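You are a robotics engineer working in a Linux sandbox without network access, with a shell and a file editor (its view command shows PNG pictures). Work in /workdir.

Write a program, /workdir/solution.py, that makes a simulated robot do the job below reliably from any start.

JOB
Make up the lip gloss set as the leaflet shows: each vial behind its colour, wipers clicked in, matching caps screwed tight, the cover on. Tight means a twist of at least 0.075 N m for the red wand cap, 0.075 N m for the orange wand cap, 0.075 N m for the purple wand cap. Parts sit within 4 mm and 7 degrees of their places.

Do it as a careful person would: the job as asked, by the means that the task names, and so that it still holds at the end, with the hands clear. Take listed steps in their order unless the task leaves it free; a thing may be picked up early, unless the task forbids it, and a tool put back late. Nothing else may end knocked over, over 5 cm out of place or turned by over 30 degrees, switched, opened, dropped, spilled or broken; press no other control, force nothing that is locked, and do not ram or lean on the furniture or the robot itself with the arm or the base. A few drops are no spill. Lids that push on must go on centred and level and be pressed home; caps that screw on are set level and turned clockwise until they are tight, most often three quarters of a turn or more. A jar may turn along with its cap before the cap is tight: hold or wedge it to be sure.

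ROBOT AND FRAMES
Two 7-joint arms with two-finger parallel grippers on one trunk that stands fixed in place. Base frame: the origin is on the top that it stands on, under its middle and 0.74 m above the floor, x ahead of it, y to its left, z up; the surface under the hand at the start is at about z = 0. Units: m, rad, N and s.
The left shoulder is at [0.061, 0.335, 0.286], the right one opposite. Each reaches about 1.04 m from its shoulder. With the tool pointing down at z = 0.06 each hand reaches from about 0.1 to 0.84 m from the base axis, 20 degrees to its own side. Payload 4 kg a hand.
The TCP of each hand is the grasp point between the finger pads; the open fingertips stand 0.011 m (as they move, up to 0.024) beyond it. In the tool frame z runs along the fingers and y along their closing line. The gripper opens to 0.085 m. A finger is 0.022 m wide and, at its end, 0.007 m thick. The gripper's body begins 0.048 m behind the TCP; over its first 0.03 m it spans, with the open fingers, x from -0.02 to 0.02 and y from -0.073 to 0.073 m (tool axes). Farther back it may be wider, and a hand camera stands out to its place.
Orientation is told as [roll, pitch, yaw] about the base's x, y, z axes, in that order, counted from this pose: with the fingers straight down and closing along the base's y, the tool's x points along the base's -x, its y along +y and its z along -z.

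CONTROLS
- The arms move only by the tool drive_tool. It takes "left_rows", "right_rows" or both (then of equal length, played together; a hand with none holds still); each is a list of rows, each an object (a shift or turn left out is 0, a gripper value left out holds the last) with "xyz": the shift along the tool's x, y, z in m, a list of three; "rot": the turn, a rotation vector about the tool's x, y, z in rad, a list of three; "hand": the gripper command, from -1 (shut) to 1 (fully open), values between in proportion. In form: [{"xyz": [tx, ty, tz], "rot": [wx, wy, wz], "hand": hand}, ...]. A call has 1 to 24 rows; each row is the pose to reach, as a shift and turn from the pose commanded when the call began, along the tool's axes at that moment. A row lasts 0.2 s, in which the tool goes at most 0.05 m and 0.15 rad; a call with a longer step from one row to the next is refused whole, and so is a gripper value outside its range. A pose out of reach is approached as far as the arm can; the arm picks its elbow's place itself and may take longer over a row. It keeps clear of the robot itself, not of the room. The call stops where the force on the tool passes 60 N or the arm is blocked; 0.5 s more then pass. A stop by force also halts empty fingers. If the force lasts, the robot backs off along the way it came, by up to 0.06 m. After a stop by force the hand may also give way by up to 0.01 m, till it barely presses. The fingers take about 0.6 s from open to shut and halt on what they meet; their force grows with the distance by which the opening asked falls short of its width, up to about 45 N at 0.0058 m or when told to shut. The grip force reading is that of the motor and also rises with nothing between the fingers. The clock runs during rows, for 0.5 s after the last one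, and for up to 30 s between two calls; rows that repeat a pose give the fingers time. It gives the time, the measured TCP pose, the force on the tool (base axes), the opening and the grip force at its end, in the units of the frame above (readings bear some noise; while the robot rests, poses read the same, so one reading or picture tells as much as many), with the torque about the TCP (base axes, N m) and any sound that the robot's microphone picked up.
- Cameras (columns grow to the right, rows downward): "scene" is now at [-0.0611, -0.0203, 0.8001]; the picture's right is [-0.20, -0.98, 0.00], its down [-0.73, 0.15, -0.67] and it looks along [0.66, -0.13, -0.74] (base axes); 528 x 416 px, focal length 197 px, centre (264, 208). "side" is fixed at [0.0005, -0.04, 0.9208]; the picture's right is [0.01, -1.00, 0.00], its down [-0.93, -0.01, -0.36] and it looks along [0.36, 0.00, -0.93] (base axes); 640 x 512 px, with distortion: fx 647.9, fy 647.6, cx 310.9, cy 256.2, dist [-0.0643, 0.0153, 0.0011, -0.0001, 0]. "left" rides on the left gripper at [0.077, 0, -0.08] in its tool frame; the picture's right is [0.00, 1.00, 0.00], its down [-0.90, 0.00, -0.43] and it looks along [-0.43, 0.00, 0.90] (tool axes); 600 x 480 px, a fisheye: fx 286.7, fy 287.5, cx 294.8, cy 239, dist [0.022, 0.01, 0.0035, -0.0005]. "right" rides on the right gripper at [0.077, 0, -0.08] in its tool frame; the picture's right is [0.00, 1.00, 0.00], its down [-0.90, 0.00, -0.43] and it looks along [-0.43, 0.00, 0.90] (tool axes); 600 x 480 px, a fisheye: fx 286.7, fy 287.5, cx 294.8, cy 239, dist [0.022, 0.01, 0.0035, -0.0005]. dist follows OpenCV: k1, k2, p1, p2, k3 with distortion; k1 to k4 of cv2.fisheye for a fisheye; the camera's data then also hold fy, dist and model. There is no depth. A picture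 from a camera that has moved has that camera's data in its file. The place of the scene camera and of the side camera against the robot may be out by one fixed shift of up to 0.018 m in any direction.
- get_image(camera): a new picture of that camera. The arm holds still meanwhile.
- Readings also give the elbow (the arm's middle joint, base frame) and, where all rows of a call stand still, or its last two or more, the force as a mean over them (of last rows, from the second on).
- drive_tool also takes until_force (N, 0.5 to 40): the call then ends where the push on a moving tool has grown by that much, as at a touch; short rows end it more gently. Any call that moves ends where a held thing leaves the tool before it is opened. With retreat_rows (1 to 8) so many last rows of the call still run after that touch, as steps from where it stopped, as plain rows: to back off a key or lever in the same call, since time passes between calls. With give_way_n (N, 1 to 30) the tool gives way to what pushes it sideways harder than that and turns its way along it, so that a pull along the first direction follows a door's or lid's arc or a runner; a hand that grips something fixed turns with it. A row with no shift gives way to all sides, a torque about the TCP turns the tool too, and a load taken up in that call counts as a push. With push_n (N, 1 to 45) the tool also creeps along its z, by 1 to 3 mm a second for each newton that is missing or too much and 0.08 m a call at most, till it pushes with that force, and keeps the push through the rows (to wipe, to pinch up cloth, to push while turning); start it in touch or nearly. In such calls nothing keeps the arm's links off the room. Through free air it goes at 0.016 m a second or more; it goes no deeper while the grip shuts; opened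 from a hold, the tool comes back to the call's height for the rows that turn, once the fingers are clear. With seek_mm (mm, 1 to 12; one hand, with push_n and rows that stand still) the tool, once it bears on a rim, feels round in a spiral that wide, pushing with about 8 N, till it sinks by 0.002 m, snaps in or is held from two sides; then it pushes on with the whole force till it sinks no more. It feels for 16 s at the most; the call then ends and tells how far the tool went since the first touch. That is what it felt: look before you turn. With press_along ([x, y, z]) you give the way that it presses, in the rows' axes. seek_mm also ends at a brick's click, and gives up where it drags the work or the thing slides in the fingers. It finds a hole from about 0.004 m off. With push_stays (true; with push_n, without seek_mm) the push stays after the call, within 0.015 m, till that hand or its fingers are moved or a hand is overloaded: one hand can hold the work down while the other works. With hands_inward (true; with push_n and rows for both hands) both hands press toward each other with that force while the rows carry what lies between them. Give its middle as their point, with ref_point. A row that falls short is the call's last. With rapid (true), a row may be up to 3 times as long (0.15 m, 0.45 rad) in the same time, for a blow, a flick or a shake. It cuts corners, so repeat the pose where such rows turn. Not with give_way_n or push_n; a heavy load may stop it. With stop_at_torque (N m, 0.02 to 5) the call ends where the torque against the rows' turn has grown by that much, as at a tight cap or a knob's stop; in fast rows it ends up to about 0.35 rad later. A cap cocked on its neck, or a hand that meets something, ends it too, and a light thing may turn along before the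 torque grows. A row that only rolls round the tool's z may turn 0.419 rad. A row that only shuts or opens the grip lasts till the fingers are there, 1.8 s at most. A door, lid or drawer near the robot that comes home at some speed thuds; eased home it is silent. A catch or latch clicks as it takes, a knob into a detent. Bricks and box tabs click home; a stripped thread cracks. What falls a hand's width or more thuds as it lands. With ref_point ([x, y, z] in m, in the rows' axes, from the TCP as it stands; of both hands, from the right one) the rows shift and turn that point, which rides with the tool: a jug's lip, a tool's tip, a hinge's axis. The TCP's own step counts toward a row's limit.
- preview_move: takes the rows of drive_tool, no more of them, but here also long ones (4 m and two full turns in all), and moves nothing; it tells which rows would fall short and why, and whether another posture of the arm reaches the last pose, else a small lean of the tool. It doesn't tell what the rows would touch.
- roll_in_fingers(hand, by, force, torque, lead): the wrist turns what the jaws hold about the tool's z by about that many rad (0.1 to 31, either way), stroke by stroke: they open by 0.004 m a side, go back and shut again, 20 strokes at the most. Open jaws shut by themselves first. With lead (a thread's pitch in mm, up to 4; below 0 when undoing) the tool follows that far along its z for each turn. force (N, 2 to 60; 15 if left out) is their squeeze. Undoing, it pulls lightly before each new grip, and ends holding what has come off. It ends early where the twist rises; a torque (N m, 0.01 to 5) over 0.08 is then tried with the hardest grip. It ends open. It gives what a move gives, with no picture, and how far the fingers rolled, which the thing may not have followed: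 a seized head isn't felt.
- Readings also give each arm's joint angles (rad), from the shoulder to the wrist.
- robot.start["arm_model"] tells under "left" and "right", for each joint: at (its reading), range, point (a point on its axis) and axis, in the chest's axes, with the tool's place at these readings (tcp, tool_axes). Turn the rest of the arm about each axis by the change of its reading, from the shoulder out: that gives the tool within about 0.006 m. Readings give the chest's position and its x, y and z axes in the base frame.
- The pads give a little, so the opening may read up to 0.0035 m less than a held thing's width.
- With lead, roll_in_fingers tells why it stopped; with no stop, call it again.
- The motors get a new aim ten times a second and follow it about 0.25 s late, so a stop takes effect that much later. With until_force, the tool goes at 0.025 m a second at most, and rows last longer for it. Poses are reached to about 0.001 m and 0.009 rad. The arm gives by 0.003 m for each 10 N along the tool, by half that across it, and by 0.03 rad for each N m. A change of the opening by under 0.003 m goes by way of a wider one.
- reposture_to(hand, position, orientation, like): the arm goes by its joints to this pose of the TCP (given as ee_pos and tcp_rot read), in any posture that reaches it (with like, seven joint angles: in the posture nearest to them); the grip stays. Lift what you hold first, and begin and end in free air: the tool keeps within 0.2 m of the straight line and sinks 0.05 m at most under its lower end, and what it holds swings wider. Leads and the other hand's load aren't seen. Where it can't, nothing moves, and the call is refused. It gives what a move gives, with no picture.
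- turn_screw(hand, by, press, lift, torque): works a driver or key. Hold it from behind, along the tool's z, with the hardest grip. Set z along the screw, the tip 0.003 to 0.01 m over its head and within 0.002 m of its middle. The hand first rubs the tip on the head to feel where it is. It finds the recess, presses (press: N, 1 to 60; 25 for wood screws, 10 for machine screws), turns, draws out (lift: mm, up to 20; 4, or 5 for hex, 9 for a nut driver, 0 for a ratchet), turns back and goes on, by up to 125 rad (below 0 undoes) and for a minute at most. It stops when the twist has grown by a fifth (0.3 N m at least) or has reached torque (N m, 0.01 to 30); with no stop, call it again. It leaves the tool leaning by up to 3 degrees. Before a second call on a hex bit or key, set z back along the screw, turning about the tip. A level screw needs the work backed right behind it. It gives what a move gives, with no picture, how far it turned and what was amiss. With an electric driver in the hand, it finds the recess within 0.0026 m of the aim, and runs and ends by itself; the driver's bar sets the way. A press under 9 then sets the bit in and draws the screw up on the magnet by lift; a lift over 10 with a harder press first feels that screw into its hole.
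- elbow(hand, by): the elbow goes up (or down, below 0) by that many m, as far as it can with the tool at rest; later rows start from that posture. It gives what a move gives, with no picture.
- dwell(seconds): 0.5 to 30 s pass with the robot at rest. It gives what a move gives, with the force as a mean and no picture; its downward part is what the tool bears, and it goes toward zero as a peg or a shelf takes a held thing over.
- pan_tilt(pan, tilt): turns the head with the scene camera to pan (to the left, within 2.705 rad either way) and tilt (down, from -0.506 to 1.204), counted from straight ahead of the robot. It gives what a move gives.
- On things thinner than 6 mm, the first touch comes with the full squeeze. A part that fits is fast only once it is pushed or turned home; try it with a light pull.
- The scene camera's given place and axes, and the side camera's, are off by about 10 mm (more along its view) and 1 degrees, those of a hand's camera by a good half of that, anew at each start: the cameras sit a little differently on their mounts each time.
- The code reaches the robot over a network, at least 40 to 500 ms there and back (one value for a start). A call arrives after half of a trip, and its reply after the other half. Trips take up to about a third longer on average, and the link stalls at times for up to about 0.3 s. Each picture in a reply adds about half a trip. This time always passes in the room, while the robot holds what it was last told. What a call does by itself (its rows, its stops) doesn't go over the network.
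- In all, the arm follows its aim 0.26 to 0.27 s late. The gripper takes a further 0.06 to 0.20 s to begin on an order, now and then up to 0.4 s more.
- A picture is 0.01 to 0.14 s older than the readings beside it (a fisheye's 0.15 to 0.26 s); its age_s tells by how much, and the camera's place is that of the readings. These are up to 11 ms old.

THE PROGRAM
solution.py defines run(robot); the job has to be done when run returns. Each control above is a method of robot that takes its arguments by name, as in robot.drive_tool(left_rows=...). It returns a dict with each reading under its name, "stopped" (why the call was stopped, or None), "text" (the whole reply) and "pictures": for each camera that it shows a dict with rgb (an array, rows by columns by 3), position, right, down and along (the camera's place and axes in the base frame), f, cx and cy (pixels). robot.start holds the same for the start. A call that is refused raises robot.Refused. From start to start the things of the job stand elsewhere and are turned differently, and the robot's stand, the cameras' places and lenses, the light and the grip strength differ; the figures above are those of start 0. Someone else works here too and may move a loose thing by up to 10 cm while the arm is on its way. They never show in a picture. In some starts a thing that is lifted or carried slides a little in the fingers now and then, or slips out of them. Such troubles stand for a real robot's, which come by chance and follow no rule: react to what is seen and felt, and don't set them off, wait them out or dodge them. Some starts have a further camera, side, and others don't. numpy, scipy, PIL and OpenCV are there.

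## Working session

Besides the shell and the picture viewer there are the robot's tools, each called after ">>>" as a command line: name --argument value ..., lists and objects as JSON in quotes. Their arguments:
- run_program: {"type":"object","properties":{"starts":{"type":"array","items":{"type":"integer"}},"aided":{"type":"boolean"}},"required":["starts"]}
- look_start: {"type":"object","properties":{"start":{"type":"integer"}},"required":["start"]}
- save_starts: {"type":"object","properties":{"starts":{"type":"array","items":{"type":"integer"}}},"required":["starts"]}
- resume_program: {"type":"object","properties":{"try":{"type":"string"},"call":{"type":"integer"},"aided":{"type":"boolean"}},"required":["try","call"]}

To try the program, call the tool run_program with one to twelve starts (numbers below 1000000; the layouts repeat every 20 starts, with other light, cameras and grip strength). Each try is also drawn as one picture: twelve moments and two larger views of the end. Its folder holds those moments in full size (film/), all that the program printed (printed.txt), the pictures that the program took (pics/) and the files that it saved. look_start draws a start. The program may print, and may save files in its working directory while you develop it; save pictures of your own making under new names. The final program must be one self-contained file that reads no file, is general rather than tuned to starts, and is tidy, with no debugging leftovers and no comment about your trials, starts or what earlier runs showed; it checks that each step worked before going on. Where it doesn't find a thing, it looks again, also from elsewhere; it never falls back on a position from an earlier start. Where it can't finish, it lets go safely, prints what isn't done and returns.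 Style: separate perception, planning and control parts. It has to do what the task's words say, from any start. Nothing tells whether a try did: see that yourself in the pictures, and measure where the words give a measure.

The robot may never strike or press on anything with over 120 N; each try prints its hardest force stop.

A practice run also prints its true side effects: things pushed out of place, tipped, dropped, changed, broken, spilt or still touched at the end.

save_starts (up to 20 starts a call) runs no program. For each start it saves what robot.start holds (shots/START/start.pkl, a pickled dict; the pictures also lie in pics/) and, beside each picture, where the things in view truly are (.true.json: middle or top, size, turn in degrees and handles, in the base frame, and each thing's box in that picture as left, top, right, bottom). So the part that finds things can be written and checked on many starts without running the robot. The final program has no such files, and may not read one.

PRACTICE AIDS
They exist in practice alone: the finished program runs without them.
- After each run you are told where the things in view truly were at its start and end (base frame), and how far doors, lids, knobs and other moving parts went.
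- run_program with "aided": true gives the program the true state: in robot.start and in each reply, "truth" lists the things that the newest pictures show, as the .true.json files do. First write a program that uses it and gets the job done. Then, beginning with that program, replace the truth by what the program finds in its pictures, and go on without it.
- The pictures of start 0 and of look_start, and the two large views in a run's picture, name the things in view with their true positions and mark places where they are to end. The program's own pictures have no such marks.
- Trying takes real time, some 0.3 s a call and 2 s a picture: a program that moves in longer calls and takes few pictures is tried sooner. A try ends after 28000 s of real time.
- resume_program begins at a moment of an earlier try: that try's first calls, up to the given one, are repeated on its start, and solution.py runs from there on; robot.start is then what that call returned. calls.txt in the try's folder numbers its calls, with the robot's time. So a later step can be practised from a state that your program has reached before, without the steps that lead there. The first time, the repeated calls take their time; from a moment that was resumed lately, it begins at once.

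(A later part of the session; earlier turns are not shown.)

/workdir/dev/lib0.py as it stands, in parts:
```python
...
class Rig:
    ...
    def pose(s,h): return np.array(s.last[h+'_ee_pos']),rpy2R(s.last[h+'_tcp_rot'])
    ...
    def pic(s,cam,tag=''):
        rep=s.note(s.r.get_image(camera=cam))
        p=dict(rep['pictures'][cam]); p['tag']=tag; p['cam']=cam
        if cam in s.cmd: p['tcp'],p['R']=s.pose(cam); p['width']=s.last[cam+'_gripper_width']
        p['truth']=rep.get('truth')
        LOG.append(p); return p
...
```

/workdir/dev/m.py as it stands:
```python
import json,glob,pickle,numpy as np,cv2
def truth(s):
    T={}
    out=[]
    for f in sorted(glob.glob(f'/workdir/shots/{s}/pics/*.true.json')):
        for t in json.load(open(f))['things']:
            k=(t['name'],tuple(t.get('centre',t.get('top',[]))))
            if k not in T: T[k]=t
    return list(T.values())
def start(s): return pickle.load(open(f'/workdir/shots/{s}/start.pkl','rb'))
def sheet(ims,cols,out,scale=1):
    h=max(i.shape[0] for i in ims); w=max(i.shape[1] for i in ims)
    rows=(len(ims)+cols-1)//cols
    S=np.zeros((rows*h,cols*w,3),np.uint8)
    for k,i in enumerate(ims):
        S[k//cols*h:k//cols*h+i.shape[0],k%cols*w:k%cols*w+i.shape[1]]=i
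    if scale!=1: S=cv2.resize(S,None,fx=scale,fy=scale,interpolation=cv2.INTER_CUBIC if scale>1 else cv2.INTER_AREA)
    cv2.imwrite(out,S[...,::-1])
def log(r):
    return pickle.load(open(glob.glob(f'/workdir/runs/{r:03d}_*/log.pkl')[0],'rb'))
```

View /workdir/view/a.png

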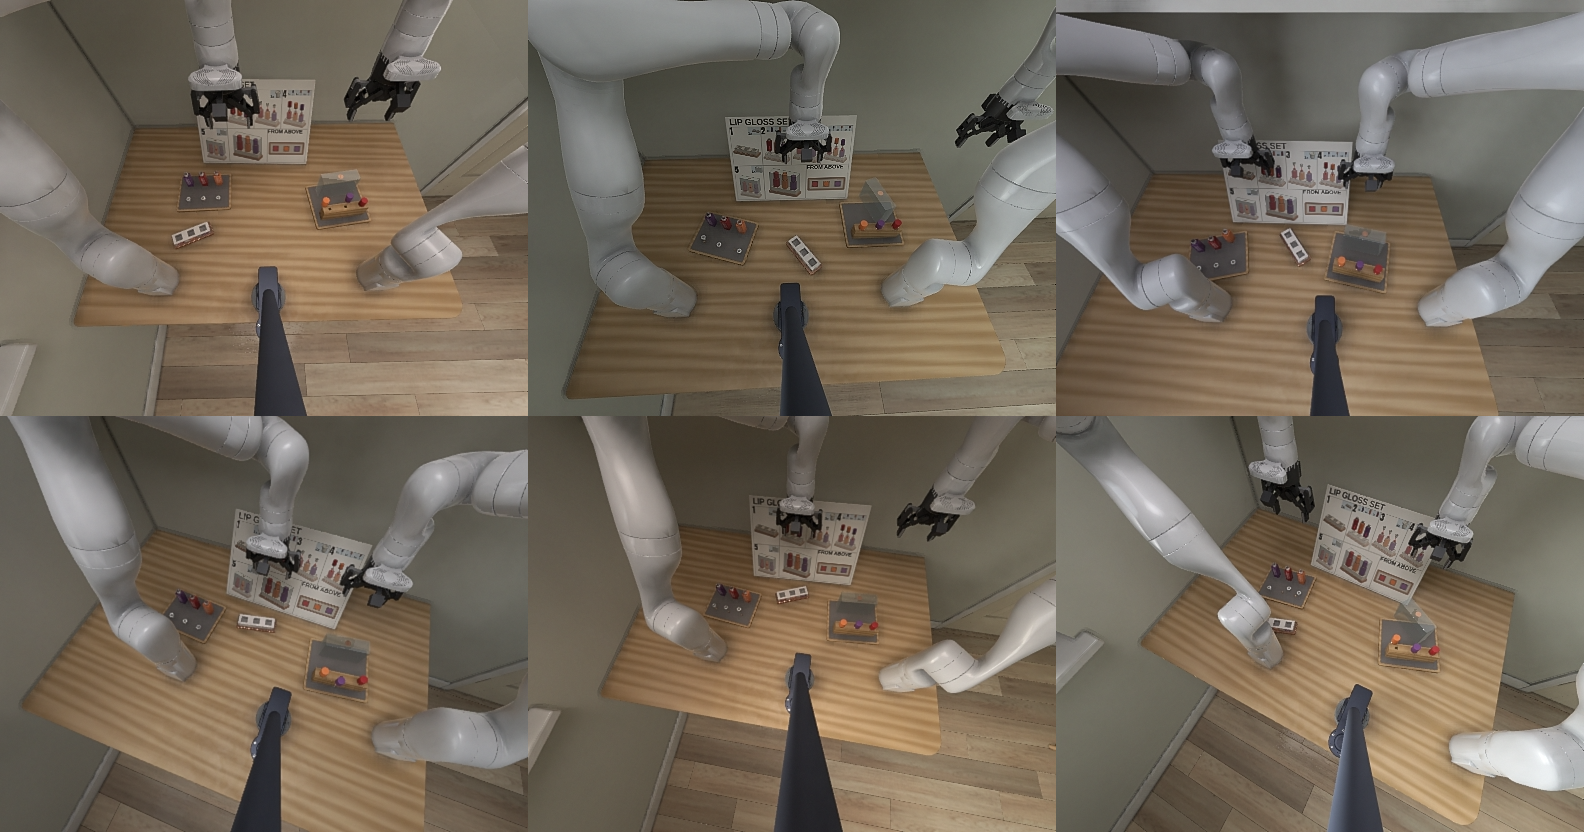

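```bash
cd /workdir/dev
sed -i 's/^def log(r):/def log(r,s="*"):/; s/{r:03d}_\*\/log.pkl/{r:03d}_start{s}\/log.pkl/' m.py
cat > geo.py <<'E'
from m import *
from scipy.spatial.transform import Rotation as Rot
from scipy.optimize import least_squares
from scipy.ndimage import map_coordinates, gaussian_filter1d
def T(p=(0,0,0),R=np.eye(3)):
    M=np.eye(4); M[:3,:3]=R; M[:3,3]=p; return M
def ex(v): return T(v[:3],Rot.from_rotvec(v[3:6]).as_matrix())
def ap(M,P): return P@M[:3,:3].T+M[:3,3]
def nominal(p):
    R=np.array([p['right'],p['down'],p['along']]).T
    u,_,vt=np.linalg.svd(R); return T(p['position'],u@vt)
def proj(p,C,P):
    c=(P-C[:3,3])@C[:3,:3]; r=np.hypot(c[...,0],c[...,1])+1e-12; th=np.arctan2(r,c[...,2]); k=p['dist']
    d=th*(1+k[0]*th**2+k[1]*th**4+k[2]*th**6+k[3]*th**8)/r
    return np.stack([p['cx']+p['f']*d*c[...,0],p['cy']+p['fy']*d*c[...,1]],-1)
def rect(cx,cy,a,b,z,n,sign):
    P=[];N=[]
    for ax,s in((0,1),(0,-1),(1,1),(1,-1)):
        k=n[1-ax]; t=np.linspace(-.8,.8,k)
        q=np.zeros((k,3)); q[:,ax]=s*(a,b)[ax]; q[:,1-ax]=t*(a,b)[1-ax]; q+=[cx,cy,z]
        m=np.zeros((k,3)); m[:,ax]=s*sign; P.append(q);N.append(m)
    return np.vstack(P),np.vstack(N)
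def stand(g):
    a,b,s,d,h=g
    L=[rect(0,0,a,b,h,(24,8),1)]+[rect(i*d,0,s,s,h,(6,6),-1) for i in(-1,0,1)]
    P=np.vstack([l[0] for l in L]);N=np.vstack([l[1] for l in L])
    return P,N,np.cross([0,0,1],N)
def measure(p,C,P,N,Tn,L,img):
    u=proj(p,C,P); t=proj(p,C,P+1e-4*Tn)-u; t/=np.linalg.norm(t,axis=1)[:,None]
    n=np.stack([t[:,1],-t[:,0]],1); n*=np.sign(((proj(p,C,P+1e-4*N)-u)*n).sum(1))[:,None]
    s=np.arange(-L-2,L+2.01,.25)
    prof=0
    for o in(-1,0,1):
        q=u[:,None]+s[None,:,None]*n[:,None]+o*t[:,None]
        prof=prof+map_coordinates(img,[q[...,1],q[...,0]],order=1,mode='nearest')/3
    g=-gaussian_filter1d(prof,2.5,axis=1,order=1)*4
    k=np.argmax((g*np.exp(-.5*(s/L)**2))[:,8:-8],1)+8
    i=np.arange(len(k))
    for _ in range(4): k=k+np.where(g[i,k+1]>g[i,k],1,np.where(g[i,k-1]>g[i,k],-1,0))
    a,b,c=g[i,k-1],g[i,k],g[i,k+1]
    off=s[k]+.25*np.clip(.5*(a-c)/(a-2*b+c-1e-9),-1,1)
    return u+off[:,None]*n,n,b>4
def calib(views,tr,g0,freeg=False,verbose=True,pp=False):
    x=np.r_[np.zeros(6),tr['centre'][:2],np.radians(tr['yaw']),g0,0,0,0]
    sig=np.r_[[.01]*3,[.02]*3,1,1,1,[.01 if freeg else 1e-7]*5,[3 if pp else 1e-4]*3]
    x0=x.copy()
    def S(x): return T([x[6],x[7],0],Rot.from_rotvec([0,0,x[8]]).as_matrix())
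    def pv(p,x): return {**p,'cx':p['cx']+x[14],'cy':p['cy']+x[15],'f':p['f']+x[16],'fy':p['fy']+x[16]}
    for L in (12,10,8,5,3,2,2):
        P,N,Tn=stand(x[9:14]); M=S(x)
        ms=[measure(pv(p,x),nominal(p)@ex(x),ap(M,P),N@M[:3,:3].T,Tn@M[:3,:3].T,L,p['rgb'].astype(float)@[.1,.5,.4]) for p in views]
        def res(y,split=False):
            x=x0+y*sig
            W=ap(S(x),stand(x[9:14])[0])
            r=[(((proj(pv(p,x),nominal(p)@ex(x),W)-m[0])*m[1]).sum(1))*m[2] for p,m in zip(views,ms)]
            return r if split else np.r_[np.concatenate(r),y*.3]
        o=least_squares(res,(x-x0)/sig,loss='cauchy',f_scale=max(.25,L/6)); x=x0+o.x*sig
    if verbose:
        print('mount',np.round(x[:3]*1e3,2),np.round(np.degrees(x[3:6]),2),'stand',np.round(x[6:8]*1e3,2),round(np.degrees(x[8]),2),'geo',np.round(x[9:14]*1e3,2),np.round(x[14:],2))
        print('   med res',np.round([np.median(abs(r[r!=0])) for r in res(o.x,True)],2))
    return x
if __name__=='__main__':
  for s,cam in((5,'left'),(5,'right'),(13,'left'),(13,'right')):
    V=[p for p in log(3,s) if p['cam']==cam and p['tag']=='stand']
    tr=[t for t in truth(s) if t['name']=='gloss stand'][0]
    x=calib(V,tr,[.062,.018,.012,.042,.03],True)
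    x=calib(V,tr,[.062,.018,.012,.042,.03],True,pp=True)
    A=np.array([np.linalg.inv(T(p['tcp'],p['R']))@nominal(p) for p in V]); print(A.mean(0)[:3].round(4).tolist(),A.std(0)[:3,3].round(5))
E
python3 geo.py
```

```text
mount [-4.22 -4.68  9.44] [-0.31  0.41  0.35] stand [296.02 173.39] 149.74 geo [62.   18.   11.53 42.07 29.5 ] [-0. -0.  0.]
   med res [0.13 0.09 0.09 0.11 0.12 0.14 0.44 0.08 0.21 0.2  0.17 0.09 0.12]
mount [-4.22 -4.68  9.39] [-0.2   0.    0.39] stand [296.03 173.39] 149.67 geo [61.75 17.93 11.49 41.91 29.49] [-2.04 -0.4   1.2 ]
   med res [0.14 0.1  0.09 0.11 0.11 0.13 0.43 0.08 0.2  0.19 0.16 0.09 0.12]
[[-0.0012, -0.9023, -0.4312, 0.0767], [1.0, -0.0013, -0.0002, 0.0004], [-0.0004, -0.4312, 0.9023, -0.0794]] [0.00035 0.00056 0.00016]
mount [-1.25  0.41  1.9 ] [-0.17  0.13  0.07] stand [296.08 172.39] 149.96 geo [62.07 18.07 11.55 42.12 29.07] [ 0.  0. -0.]
   med res [0.13 0.15 0.09 0.15 0.08 0.11 0.16 0.1  0.14 0.19 0.27 0.17 0.13]
mount [-1.25  0.43  2.11] [-0.06  0.41  0.06] stand [296.08 172.4 ] 149.99 geo [62.77 18.26 11.67 42.58 29.13] [ 1.39 -0.96 -3.36]
   med res [0.13 0.14 0.1  0.14 0.08 0.11 0.15 0.12 0.14 0.2  0.24 0.18 0.13]
[[-0.0011, -0.9026, -0.4304, 0.077], [1.0, -0.0013, 0.0001, -0.0002], [-0.0006, -0.4304, 0.9026, -0.0797]] [0.00027 0.00028 0.00016]
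mount [-0.09  3.83 13.42] [ 0.25 -0.02 -0.19] stand [292.91  42.81] -46.33 geo [61.9  18.05 11.4  41.95 29.43] [-0.  0. -0.]
   med res [0.07 0.1  0.19 0.2  0.09 0.12 0.15 0.18 0.25 0.19 0.19 0.09 0.08]
mount [-0.1   3.85 13.5 ] [-0.02 -0.43 -0.13] stand [292.91  42.8 ] -46.42 geo [62.16 18.12 11.45 42.12 29.45] [-2.    1.17 -1.31]
   med res [0.07 0.1  0.18 0.2  0.1  0.11 0.15 0.16 0.22 0.18 0.21 0.09 0.09]
[[-0.0004, -0.9029, -0.4299, 0.0765], [1.0, -0.0, -0.0008, 0.0], [0.0007, -0.4299, 0.9029, -0.0795]] [0.00038 0.00052 0.00021]
mount [-1.35 -9.67  2.75] [-0.49 -0.08  0.36] stand [292.1   42.36] -46.45 geo [61.99 18.04 11.39 41.95 29.37] [-0. -0.  0.]
   med res [0.09 0.14 0.15 0.34 0.09 0.1  0.2  0.16 0.11 0.2  0.18 0.15 0.1 ]
mount [-1.35 -9.66  2.64] [-0.34 -0.17  0.36] stand [292.11  42.35] -46.46 geo [61.92 18.02 11.38 41.91 29.35] [-0.43 -0.73  0.5 ]
   med res [0.09 0.13 0.15 0.35 0.09 0.1  0.2  0.15 0.11 0.2  0.18 0.15 0.1 ]
[[-0.0007, -0.9028, -0.4302, 0.077], [1.0, -0.0003, -0.001, -0.0], [0.0008, -0.4302, 0.9028, -0.0796]] [0.00022 0.00019 0.00018]
```

```bash
cd /workdir/dev; cat > g2.py <<'E'
import geo
from geo import *
np.set_printoptions(linewidth=200,suppress=True)
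nom=geo.nominal
for s,cam in((5,'left'),(5,'right'),(13,'left')):
    V=[p for p in log(3,s) if p['cam']==cam and p['tag']=='stand']
    tr=[t for t in truth(s) if t['name']=='gloss stand'][0]
    A=np.array([np.linalg.inv(T(p['tcp'],p['R']))@nom(p) for p in V]); M=T([.077,0,-.0797],Rot.from_matrix(A[:,:3,:3]).mean().as_matrix())
    D=np.array([nom(p)@np.linalg.inv(M) for p in V])
    print(np.round((D[:,:3,3]-[p['tcp'] for p in V]).T*1000,1))
    print(np.round(np.array([Rot.from_matrix(d[:3,:3]@p['R'].T).as_rotvec() for d,p in zip(D,V)]).T*1000,1))
    geo.nominal=nom
    x=calib(V,tr,[.062,.018,.0115,.042,.03],True)
    geo.nominal=lambda p:T(p['tcp'],p['R'])@M
    x=calib(V,tr,[.062,.018,.0115,.042,.03],True)
E
python3 g2.py
```

```text
[[ 0.   0.2 -0.1  0.1  0.1  0.  -0.1  0.1 -0.1 -0.1  0.   0.1 -0. ]
 [ 0.8  0.7  0.9  1.   0.6  0.9  0.5  0.7  0.9  1.1  0.9  0.8  1.1]
 [-0.4 -0.4 -0.6 -0.1 -0.2 -0.5 -0.4 -0.  -0.3 -0.4 -0.3 -0.4 -0.4]]
[[ 0.6  0.5  1.1  0.1  0.9  1.1  0.5  0.8 -0.3  1.3  1.1  1.3  1.1]
 [-0.1  0.2  0.4 -0.3 -0.5 -0.6 -0.3 -0.2 -1.2 -1.7 -1.9  0.2  1. ]
 [ 0.7  0.4 -0.6  1.7 -0.3 -0.  -0.5 -0.6  0.7 -0.7  0.6 -0.8  0.1]]
mount [-4.22 -4.68  9.44] [-0.31  0.41  0.35] stand [296.02 173.39] 149.74 geo [62.   18.   11.53 42.07 29.5 ] [-0. -0.  0.]
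   med res [0.13 0.09 0.09 0.11 0.12 0.14 0.44 0.08 0.21 0.2  0.17 0.09 0.12]
mount [-4.84 -4.46  9.05] [-0.29  0.64 -0.13] stand [295.94 172.41] 150.28 geo [61.97 17.99 11.52 42.07 30.27] [-0.  0. -0.]
   med res [0.13 0.13 0.13 0.16 0.08 0.2  0.07 0.06 0.24 0.14 0.16 0.12 0.13]
[[-0.2  0.  -0.3  0.4 -0.2 -0.2 -0.3 -0.2 -0.4 -0.   0.  -0.3  0.1]
 [-0.2 -0.3 -0.2 -0.4 -0.3  0.3  0.1 -0.1 -0.5 -0.  -0.3 -0.3 -0.2]
 [-0.   0.1 -0.2 -0.1 -0.3  0.3 -0.1  0.  -0.  -0.2 -0.1 -0.3  0.3]]
[[-0.6 -0.7  0.1  0.4  1.4  0.5  0.2  0.2  1.3  2.1  2.   1.3  1.4]
 [ 0.7  0.7 -0.1 -1.5 -1.  -0.9 -0.4  0.6 -0.9  0.3  0.2 -0.5 -1.6]
 [ 0.2  0.2 -0.7 -0.3 -0.3  0.4 -0.5 -0.1 -0.   0.6 -0.7 -0.2  0.6]]
mount [-1.25  0.41  1.9 ] [-0.17  0.13  0.07] stand [296.08 172.39] 149.96 geo [62.07 18.07 11.55 42.12 29.07] [ 0. -0. -0.]
   med res [0.13 0.15 0.09 0.15 0.08 0.11 0.16 0.1  0.14 0.19 0.27 0.17 0.13]
mount [-1.77  0.26  1.69] [-0.29  0.22  0.18] stand [296.09 172.34] 149.9 geo [61.87 18.03 11.51 41.97 30.05] [-0. -0.  0.]
   med res [0.31 0.2  0.09 0.32 0.17 0.12 0.25 0.22 0.14 0.13 0.18 0.17 0.14]
[[ 0.6  1.   0.6  0.6  0.8  0.6  0.7  0.6  0.7  0.2  0.6  0.5  0.8]
 [ 0.5  0.3  0.6  0.4  0.3  0.6  0.4  0.5  0.5  0.3  0.4  0.4  0.4]
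 [-0.1 -0.3 -0.4 -0.1 -0.1 -0.2 -0.3 -0.4 -0.4 -0.3  0.  -0.4 -0.5]]
[[-0.9 -1.  -1.  -1.  -1.5  0.8 -0.9  0.1 -2.  -2.3 -1.8 -1.4  0.4]
 [-0.4 -0.7 -0.7 -1.7 -0.2 -0.   0.6  0.6  0.1  0.7 -0.2 -0.1 -1.4]
 [-1.   1.   1.   1.  -0.8  0.3 -1.4  0.5  0.3  0.   0.2  0.2 -1.1]]
mount [-0.09  3.83 13.42] [ 0.25 -0.02 -0.19] stand [292.91  42.81] -46.33 geo [61.9  18.05 11.4  41.95 29.43] [-0.  0.  0.]
   med res [0.07 0.1  0.19 0.2  0.09 0.12 0.15 0.18 0.25 0.19 0.19 0.09 0.08]
mount [-0.24  4.15 13.18] [ 0.27  0.18 -0.88] stand [292.25  42.63] -45.6 geo [61.9  18.06 11.4  41.95 29.98] [-0.  0. -0.]
   med res [0.08 0.22 0.34 0.24 0.1  0.13 0.15 0.16 0.41 0.37 0.18 0.14 0.16]
```

```bash
cd /workdir/dev; cat > g2.py <<'E'
import geo
from geo import *
np.set_printoptions(linewidth=200,suppress=True)
nom=geo.nominal
for s,cam in((5,'left'),(5,'right'),(13,'left')):
    V=[p for p in log(3,s) if p['cam']==cam and p['tag']=='stand']
    tr=[t for t in truth(s) if t['name']=='gloss stand'][0]
    A=np.array([np.linalg.inv(T(p['tcp'],p['R']))@nom(p) for p in V]); M=T([.077,0,-.0797],Rot.from_matrix(A[:,:3,:3]).mean().as_matrix())
    geo.nominal=lambda p:T(p['tcp'],nom(p)[:3,:3]@M[:3,:3].T)@M
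    x=calib(V,tr,[.062,.018,.0115,.042,.03],True)
    geo.nominal=lambda p:T(p['tcp'],Rot.from_matrix([p['R'],nom(p)[:3,:3]@M[:3,:3].T]).mean().as_matrix())@M
    x=calib(V,tr,[.062,.018,.0115,.042,.03],True)
    # per view offsets
    P,N,Tn=stand(x[9:14]); out=[]
    for p in V:
        C=geo.nominal(p)@ex(x); S=T([x[6],x[7],0],Rot.from_rotvec([0,0,x[8]]).as_matrix())
        m=measure(p,C,ap(S,P),N@S[:3,:3].T,Tn@S[:3,:3].T,2,p['rgb'].astype(float)@[.1,.5,.4])
        f=lambda y:((proj(p,C,ap(S@ex([y[0],y[1],y[2],0,0,y[3]]),P))-m[0])*m[1]).sum(1)*m[2]
        o=least_squares(f,np.zeros(4),loss='cauchy',f_scale=.25,x_scale=1e-3); out.append(np.r_[o.x*1e3,np.median(abs(o.fun))])
    print(np.round(out,2).T)
E
python3 g2.py
```

```text
mount [-4.6  -4.38  9.25] [-0.28  0.59 -0.21] stand [296.01 172.54] 150.33 geo [61.93 17.98 11.52 42.04 30.24] [-0.  0. -0.]
   med res [0.12 0.11 0.1  0.18 0.08 0.17 0.07 0.09 0.16 0.15 0.17 0.09 0.07]
mount [-4.72 -4.42  9.16] [-0.28  0.61 -0.17] stand [295.98 172.48] 150.3 geo [61.95 17.99 11.52 42.05 30.24] [-0.  0. -0.]
   med res [0.12 0.12 0.11 0.14 0.07 0.18 0.07 0.08 0.19 0.13 0.17 0.09 0.08]
[[-0.12  0.13 -0.07 -0.08  0.08  0.22  0.03  0.04  0.11 -0.09 -0.07  0.04 -0.01]
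 [-0.06 -0.    0.1  -0.   -0.01  0.04  0.04 -0.05 -0.08  0.   -0.06  0.11  0.07]
 [-0.02  0.13  0.14 -0.21 -0.    0.17  0.16 -0.1   0.1  -0.05  0.12  0.08  0.21]
 [-1.06 -1.05  0.01 -1.58  0.37 -0.56  0.24  1.12  0.16  0.86 -0.26  0.98 -0.68]
 [ 0.08  0.07  0.08  0.07  0.06  0.09  0.08  0.06  0.1   0.1   0.15  0.07  0.07]]
mount [-1.28  0.35  1.66] [-0.25  0.03  0.63] stand [296.15 172.46] 149.4 geo [61.87 18.02 11.51 41.97 30.1 ] [-0. -0.  0.]
   med res [0.1  0.19 0.11 0.23 0.12 0.12 0.28 0.16 0.19 0.14 0.16 0.18 0.08]
mount [-1.51  0.3   1.72] [-0.27  0.12  0.4 ] stand [296.12 172.4 ] 149.66 geo [61.86 18.03 11.5  41.96 30.07] [-0. -0.  0.]
   med res [0.16 0.19 0.09 0.26 0.12 0.12 0.28 0.19 0.16 0.12 0.16 0.15 0.1 ]
[[ 0.01  0.08  0.03  0.19 -0.16 -0.13 -0.12  0.03 -0.06 -0.    0.08  0.06 -0.03]
 [-0.17 -0.12  0.1  -0.04  0.    0.07  0.26 -0.15 -0.1  -0.06 -0.03 -0.16 -0.  ]
 [-0.07 -0.13  0.09 -0.13 -0.09 -0.27 -0.05  0.22 -0.18  0.25 -0.07  0.8  -0.39]
 [-0.62 -0.52  0.47 -0.39 -0.64  0.68  1.17 -0.64  0.44 -0.46  0.15  1.58 -1.02]
 [ 0.07  0.09  0.07  0.12  0.06  0.1   0.11  0.11  0.13  0.13  0.11  0.13  0.07]]
mount [-0.12  4.16 13.28] [ 0.3   0.15 -1.01] stand [292.31  42.46] -45.49 geo [61.94 18.07 11.41 41.97 29.74] [-0.  0. -0.]
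   med res [0.08 0.2  0.42 0.2  0.12 0.12 0.16 0.14 0.25 0.28 0.19 0.09 0.08]
mount [-0.17  4.16 13.2 ] [ 0.28  0.16 -0.96] stand [292.28  42.55] -45.53 geo [61.93 18.07 11.41 41.97 29.86] [-0.  0. -0.]
   med res [0.07 0.21 0.38 0.21 0.11 0.13 0.14 0.16 0.32 0.32 0.19 0.1  0.11]
[[ 0.06 -0.23  0.17 -0.05  0.    0.13 -0.08  0.22 -0.26  0.07  0.04 -0.12 -0.08]
 [ 0.01 -0.05 -0.1   0.12 -0.15  0.01 -0.03  0.    0.02  0.18 -0.14 -0.02 -0.07]
 [-0.04  0.12  0.51  0.05  0.1   0.02  0.07  0.17  0.02 -0.32  0.01  0.14 -0.1 ]
 [ 0.12 -0.57 -0.94 -1.04  0.9  -1.19  1.92  0.17  0.88 -0.4   0.55 -0.15 -0.71]
 [ 0.06  0.1   0.15  0.14  0.07  0.09  0.13  0.09  0.17  0.18  0.21  0.08  0.08]]
```

```bash
cd /workdir/dev; cat > g3.py <<'E'
import geo
from geo import *
a=np.radians(25.5)
M=T([.077,0,-.0797],np.array([[0,1,0],[-np.cos(a),0,-np.sin(a)],[-np.sin(a),0,np.cos(a)]]).T)
geo.nominal=lambda p:T(p['tcp'],p['R'])@M
MT={}
for s,cam in((5,'left'),(5,'right'),(13,'left')):
    V=[p for p in log(3,s) if p['cam']==cam and p['tag']=='stand']
    tr=[t for t in truth(s) if t['name']=='gloss stand'][0]
    MT[s,cam]=M@ex(calib(V,tr,[.062,.018,.0115,.042,.03]))
pickle.dump(MT,open('mt.pkl','wb'))
ims=[]
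for s,cam,n,half in((5,'left','red gloss vial',45),(5,'left','white wiper',22),(5,'right','purple wand cap',45),(5,'right','clear cover',150)):
    tr=[t for t in truth(s) if t['name']==n]; tr=tr[len(tr)//2]
    for p in log(3,s):
        if p['tag']==n:
            c=np.r_[tr['centre'][:2],tr['foot_top_z'][1]-.01]
            u=proj(p,T(p['tcp'],p['R'])@MT[s,cam],c)
            im=cv2.getRectSubPix(p['rgb'],(2*half,2*half),tuple(map(float,u)))[::-1,::-1]
            ims.append(cv2.convertScaleAbs(cv2.resize(im,(280,280),interpolation=cv2.INTER_CUBIC),alpha=1.3))
sheet(ims,6,'../view/a.png')
E
python3 g3.py
```

```text
mount [-4.86 -4.55  9.4 ] [-0.33  0.63 -0.04] stand [295.94 172.42] 150.26 geo [62.  18.  11.5 42.  30. ] [-0.  0.  0.]
   med res [0.13 0.1  0.13 0.17 0.12 0.26 0.08 0.09 0.19 0.15 0.18 0.12 0.12]
mount [-1.74  0.26  1.56] [-0.28  0.24  0.07] stand [296.09 172.35] 150.08 geo [62.  18.  11.5 42.  30. ] [-0. -0.  0.]
   med res [0.33 0.22 0.08 0.31 0.15 0.12 0.23 0.26 0.15 0.15 0.18 0.16 0.13]
mount [-0.27  4.17 12.88] [ 0.3   0.14 -0.87] stand [292.26  42.64] -45.62 geo [62.  18.  11.5 42.  30. ] [-0.  0. -0.]
   med res [0.13 0.19 0.36 0.24 0.13 0.18 0.17 0.19 0.36 0.35 0.22 0.17 0.15]
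```

View /workdir/view/a.png

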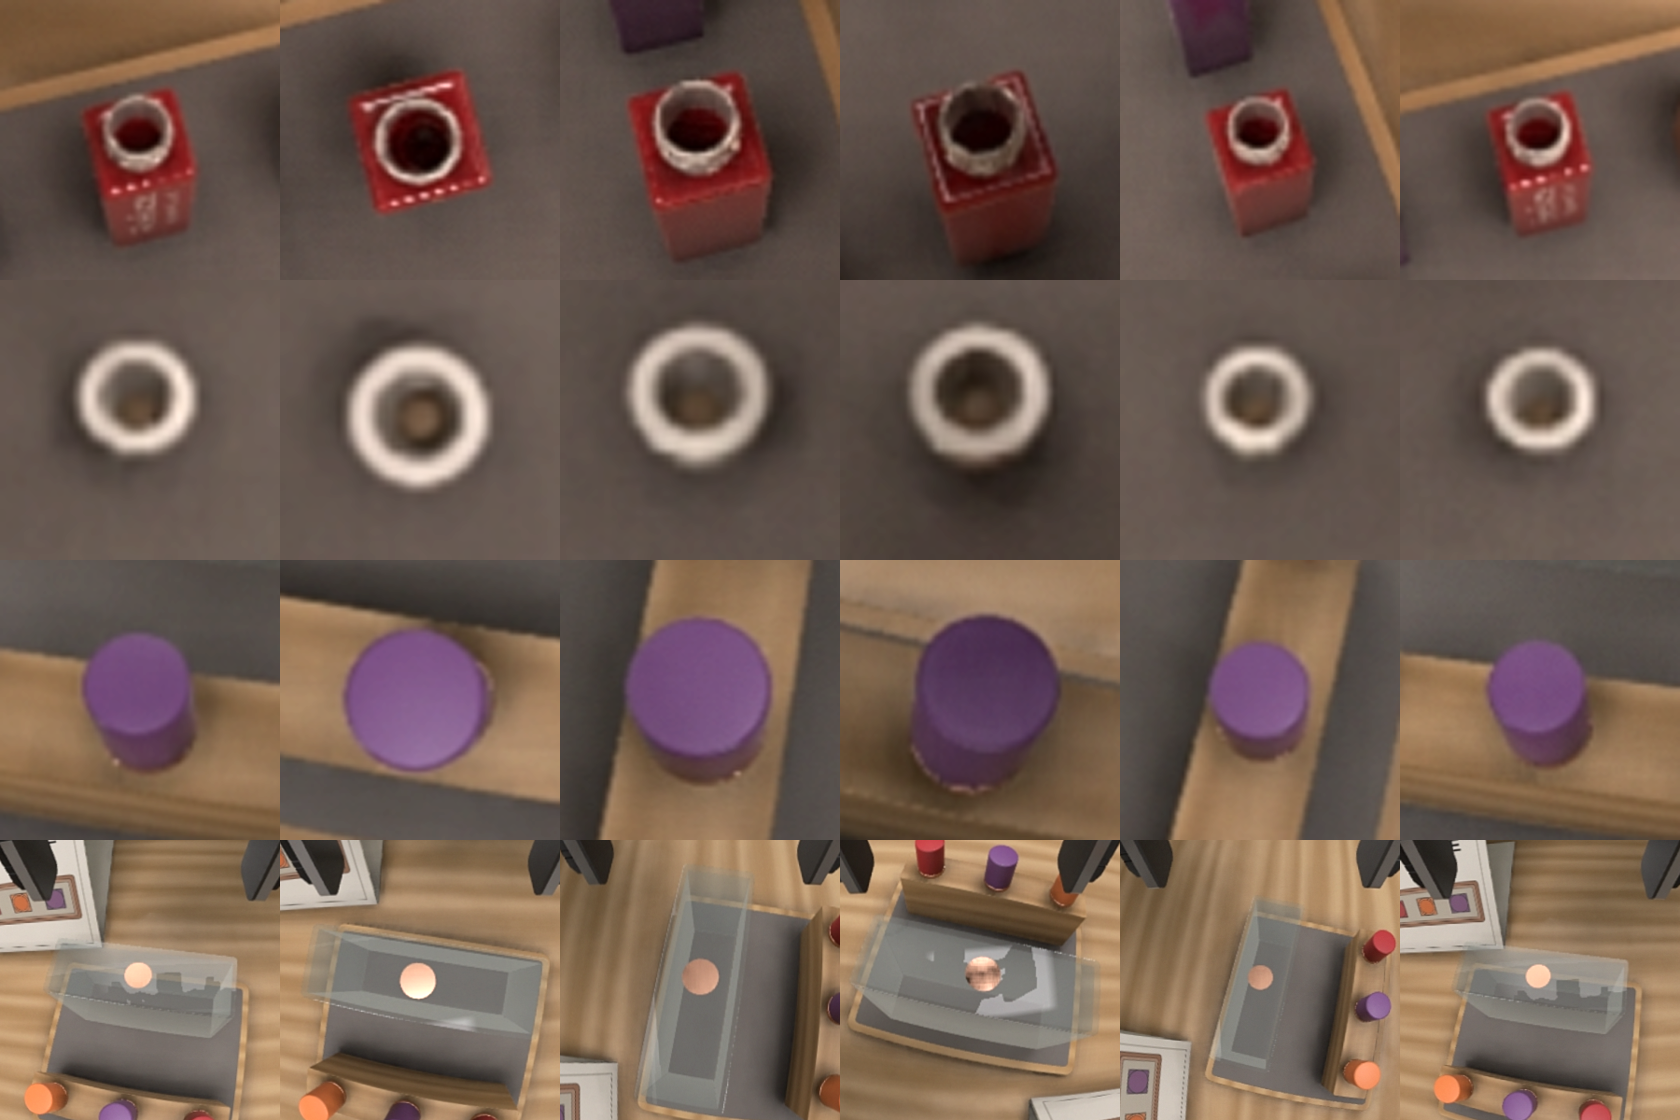

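```bash
cd /workdir/dev
cat > col.py <<'E'
from m import *
H={}
for s in range(20):
    S=start(s); row=[]
    for cam in('left','right'):
        im=cv2.GaussianBlur(S['pictures'][cam]['rgb'].astype(np.float32),(0,0),.8)+2
        a=np.log(im[...,0]/im[...,1]); b=np.log(im[...,2]/im[...,1])
        wood=(a>0.03)&(a<.5)&(b<-.15)&(b>-.8)&(im[...,1]>40); wood[300:]=0
        a0,b0=np.median(a[wood]),np.median(b[wood]); row+=[a0,b0,np.median(im[...,1][wood])]
        for t in json.load(open(f'/workdir/shots/{s}/pics/000_{cam}.true.json'))['things']:
            l,tp,r,bt=np.maximum(t['box'],0)
            n=t['name']; n='vial' if 'gloss vial' in n else 'cap' if 'cap' in n else n
            h=np.histogram2d((b-b0)[tp:bt,l:r].ravel(),(a-a0)[tp:bt,l:r].ravel(),bins=(110,130),range=((-.8,1.4),(-.6,2.0)))[0]
            H[n]=H.get(n,0)+h
    print(s,np.round(row,2))
ims=[]
for n in('vial','cap','gloss stand','vial board','wand board','gloss set leaflet'):
    h=np.log1p(H[n]); h=cv2.applyColorMap((h/h.max()*255).astype(np.uint8),cv2.COLORMAP_TURBO)[...,::-1]
    h=cv2.resize(h,None,fx=4,fy=4,interpolation=0)
    for v in np.arange(-.4,2,.4): cv2.line(h,(int((v+.6)*200),0),(int((v+.6)*200),440),(120,120,120)); cv2.putText(h,'%.1f'%v,(int((v+.6)*200),435),0,.4,(255,255,255))
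    for v in np.arange(-.4,1.4,.4): cv2.line(h,(0,int((v+.8)*200)),(520,int((v+.8)*200)),(120,120,120)); cv2.putText(h,'%.1f'%v,(0,int((v+.8)*200)),0,.4,(255,255,255))
    cv2.putText(h,n,(300,20),0,.6,(255,255,255)); ims.append(h)
sheet(ims,3,'../view/a.png')
E
python3 col.py
```

```text
Traceback (most recent call last):
  File "/workdir/dev/col.py", line 11, in <module>
    l,tp,r,bt=np.maximum(t['box'],0)
                         ~^^^^^^^
KeyError: 'box'
```

View /workdir/view/a.png

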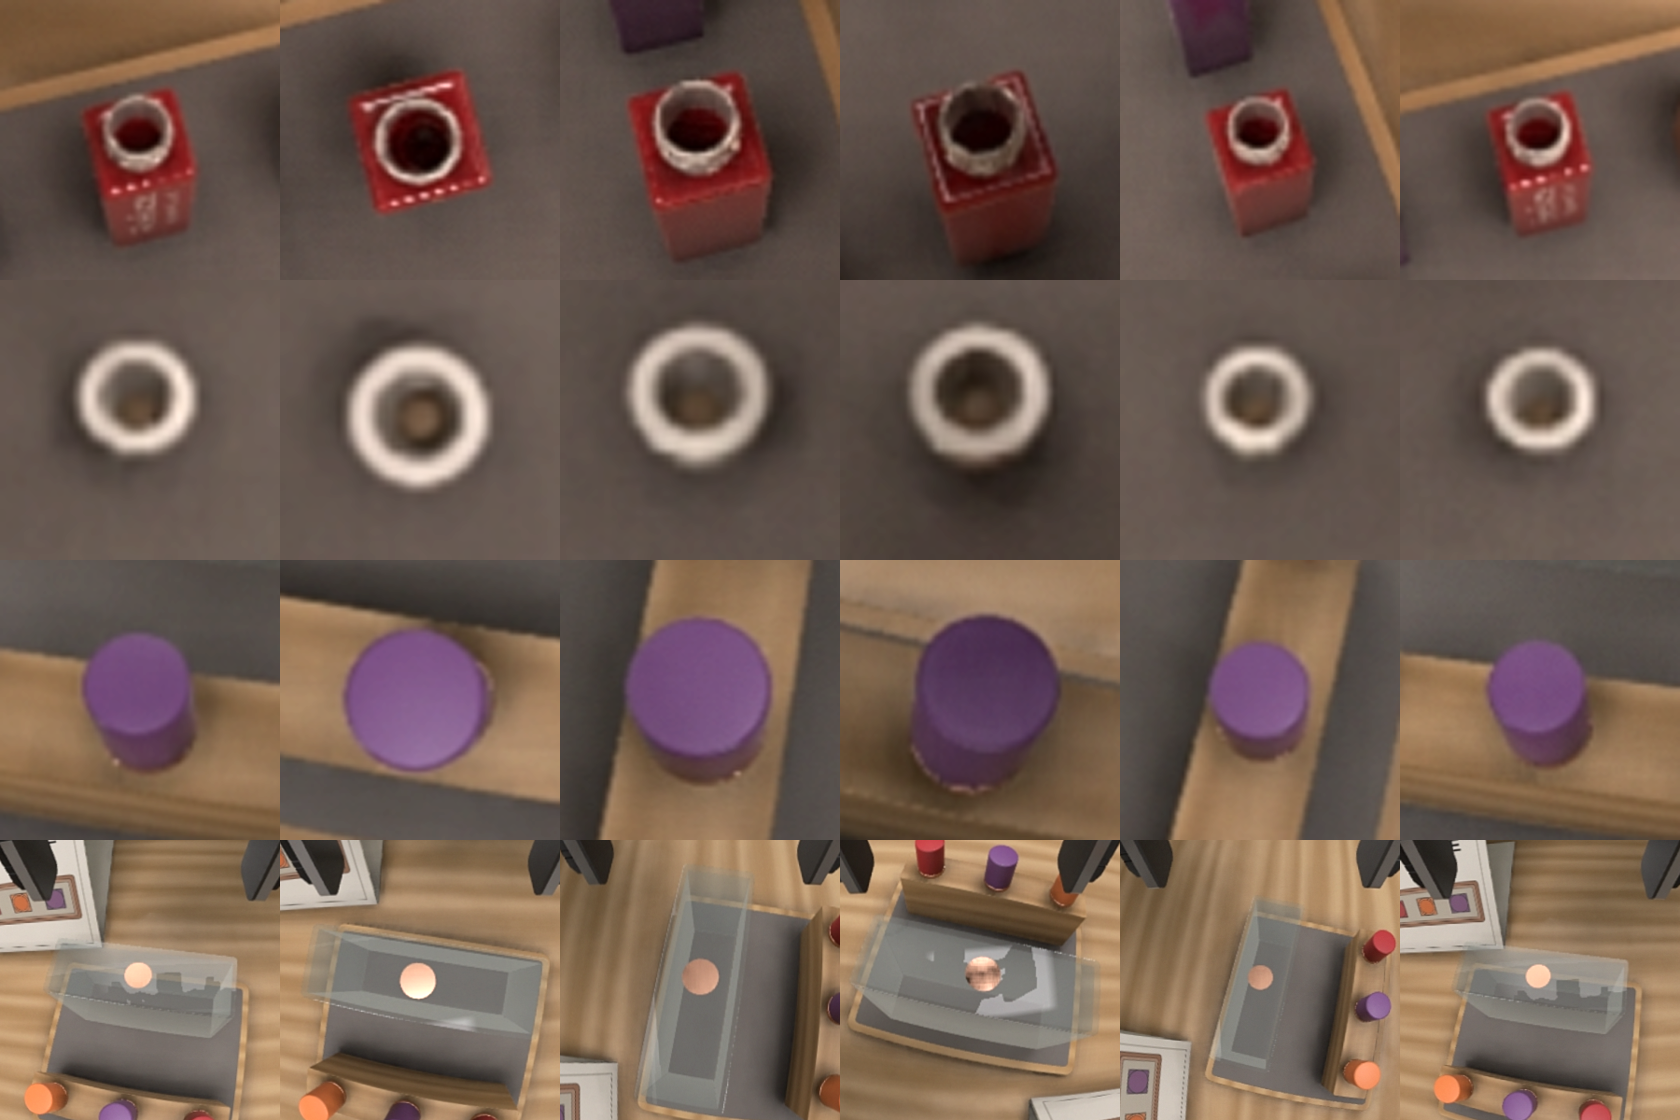

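```bash
cd /workdir/dev; sed -i "s/t\['box'\]/t.get('box',[0]*4)/" col.py; rm ../view/a.png; python3 col.py | paste - -
```

```text
0 [  0.18  -0.3  126.6    0.17  -0.3  118.  ]	1 [  0.17  -0.3   99.37   0.18  -0.27 114.52]
2 [  0.16  -0.27 117.32   0.18  -0.27 130.79]	3 [  0.22  -0.31  94.72   0.2   -0.28 127.43]
4 [ 0.26 -0.32 88.71  0.19 -0.28 93.14]	5 [  0.29  -0.35  86.33   0.2   -0.28 102.09]
6 [  0.16  -0.28  97.04   0.17  -0.27 107.53]	7 [  0.17  -0.28 111.72   0.18  -0.28 120.22]
8 [  0.25  -0.38 106.37   0.2   -0.35 107.37]	9 [ 0.26 -0.33 93.57  0.26 -0.33 97.54]
10 [  0.25  -0.36 115.06   0.2   -0.3  100.7 ]	11 [  0.21  -0.35 120.17   0.21  -0.34 121.1 ]
12 [ 0.23 -0.31 78.49  0.19 -0.27 97.22]	13 [  0.18  -0.24 123.4    0.16  -0.23 126.23]
14 [ 0.22 -0.26 94.8   0.2  -0.27 82.18]	15 [ 0.23 -0.29 90.21  0.22 -0.3  93.96]
16 [ 0.22 -0.31 90.69  0.2  -0.3  92.83]	17 [  0.15  -0.28  94.2    0.2   -0.29 103.67]
18 [ 0.22 -0.29 77.5   0.1  -0.23 99.05]	19 [  0.2   -0.33  97.4    0.19  -0.29 109.31]
```

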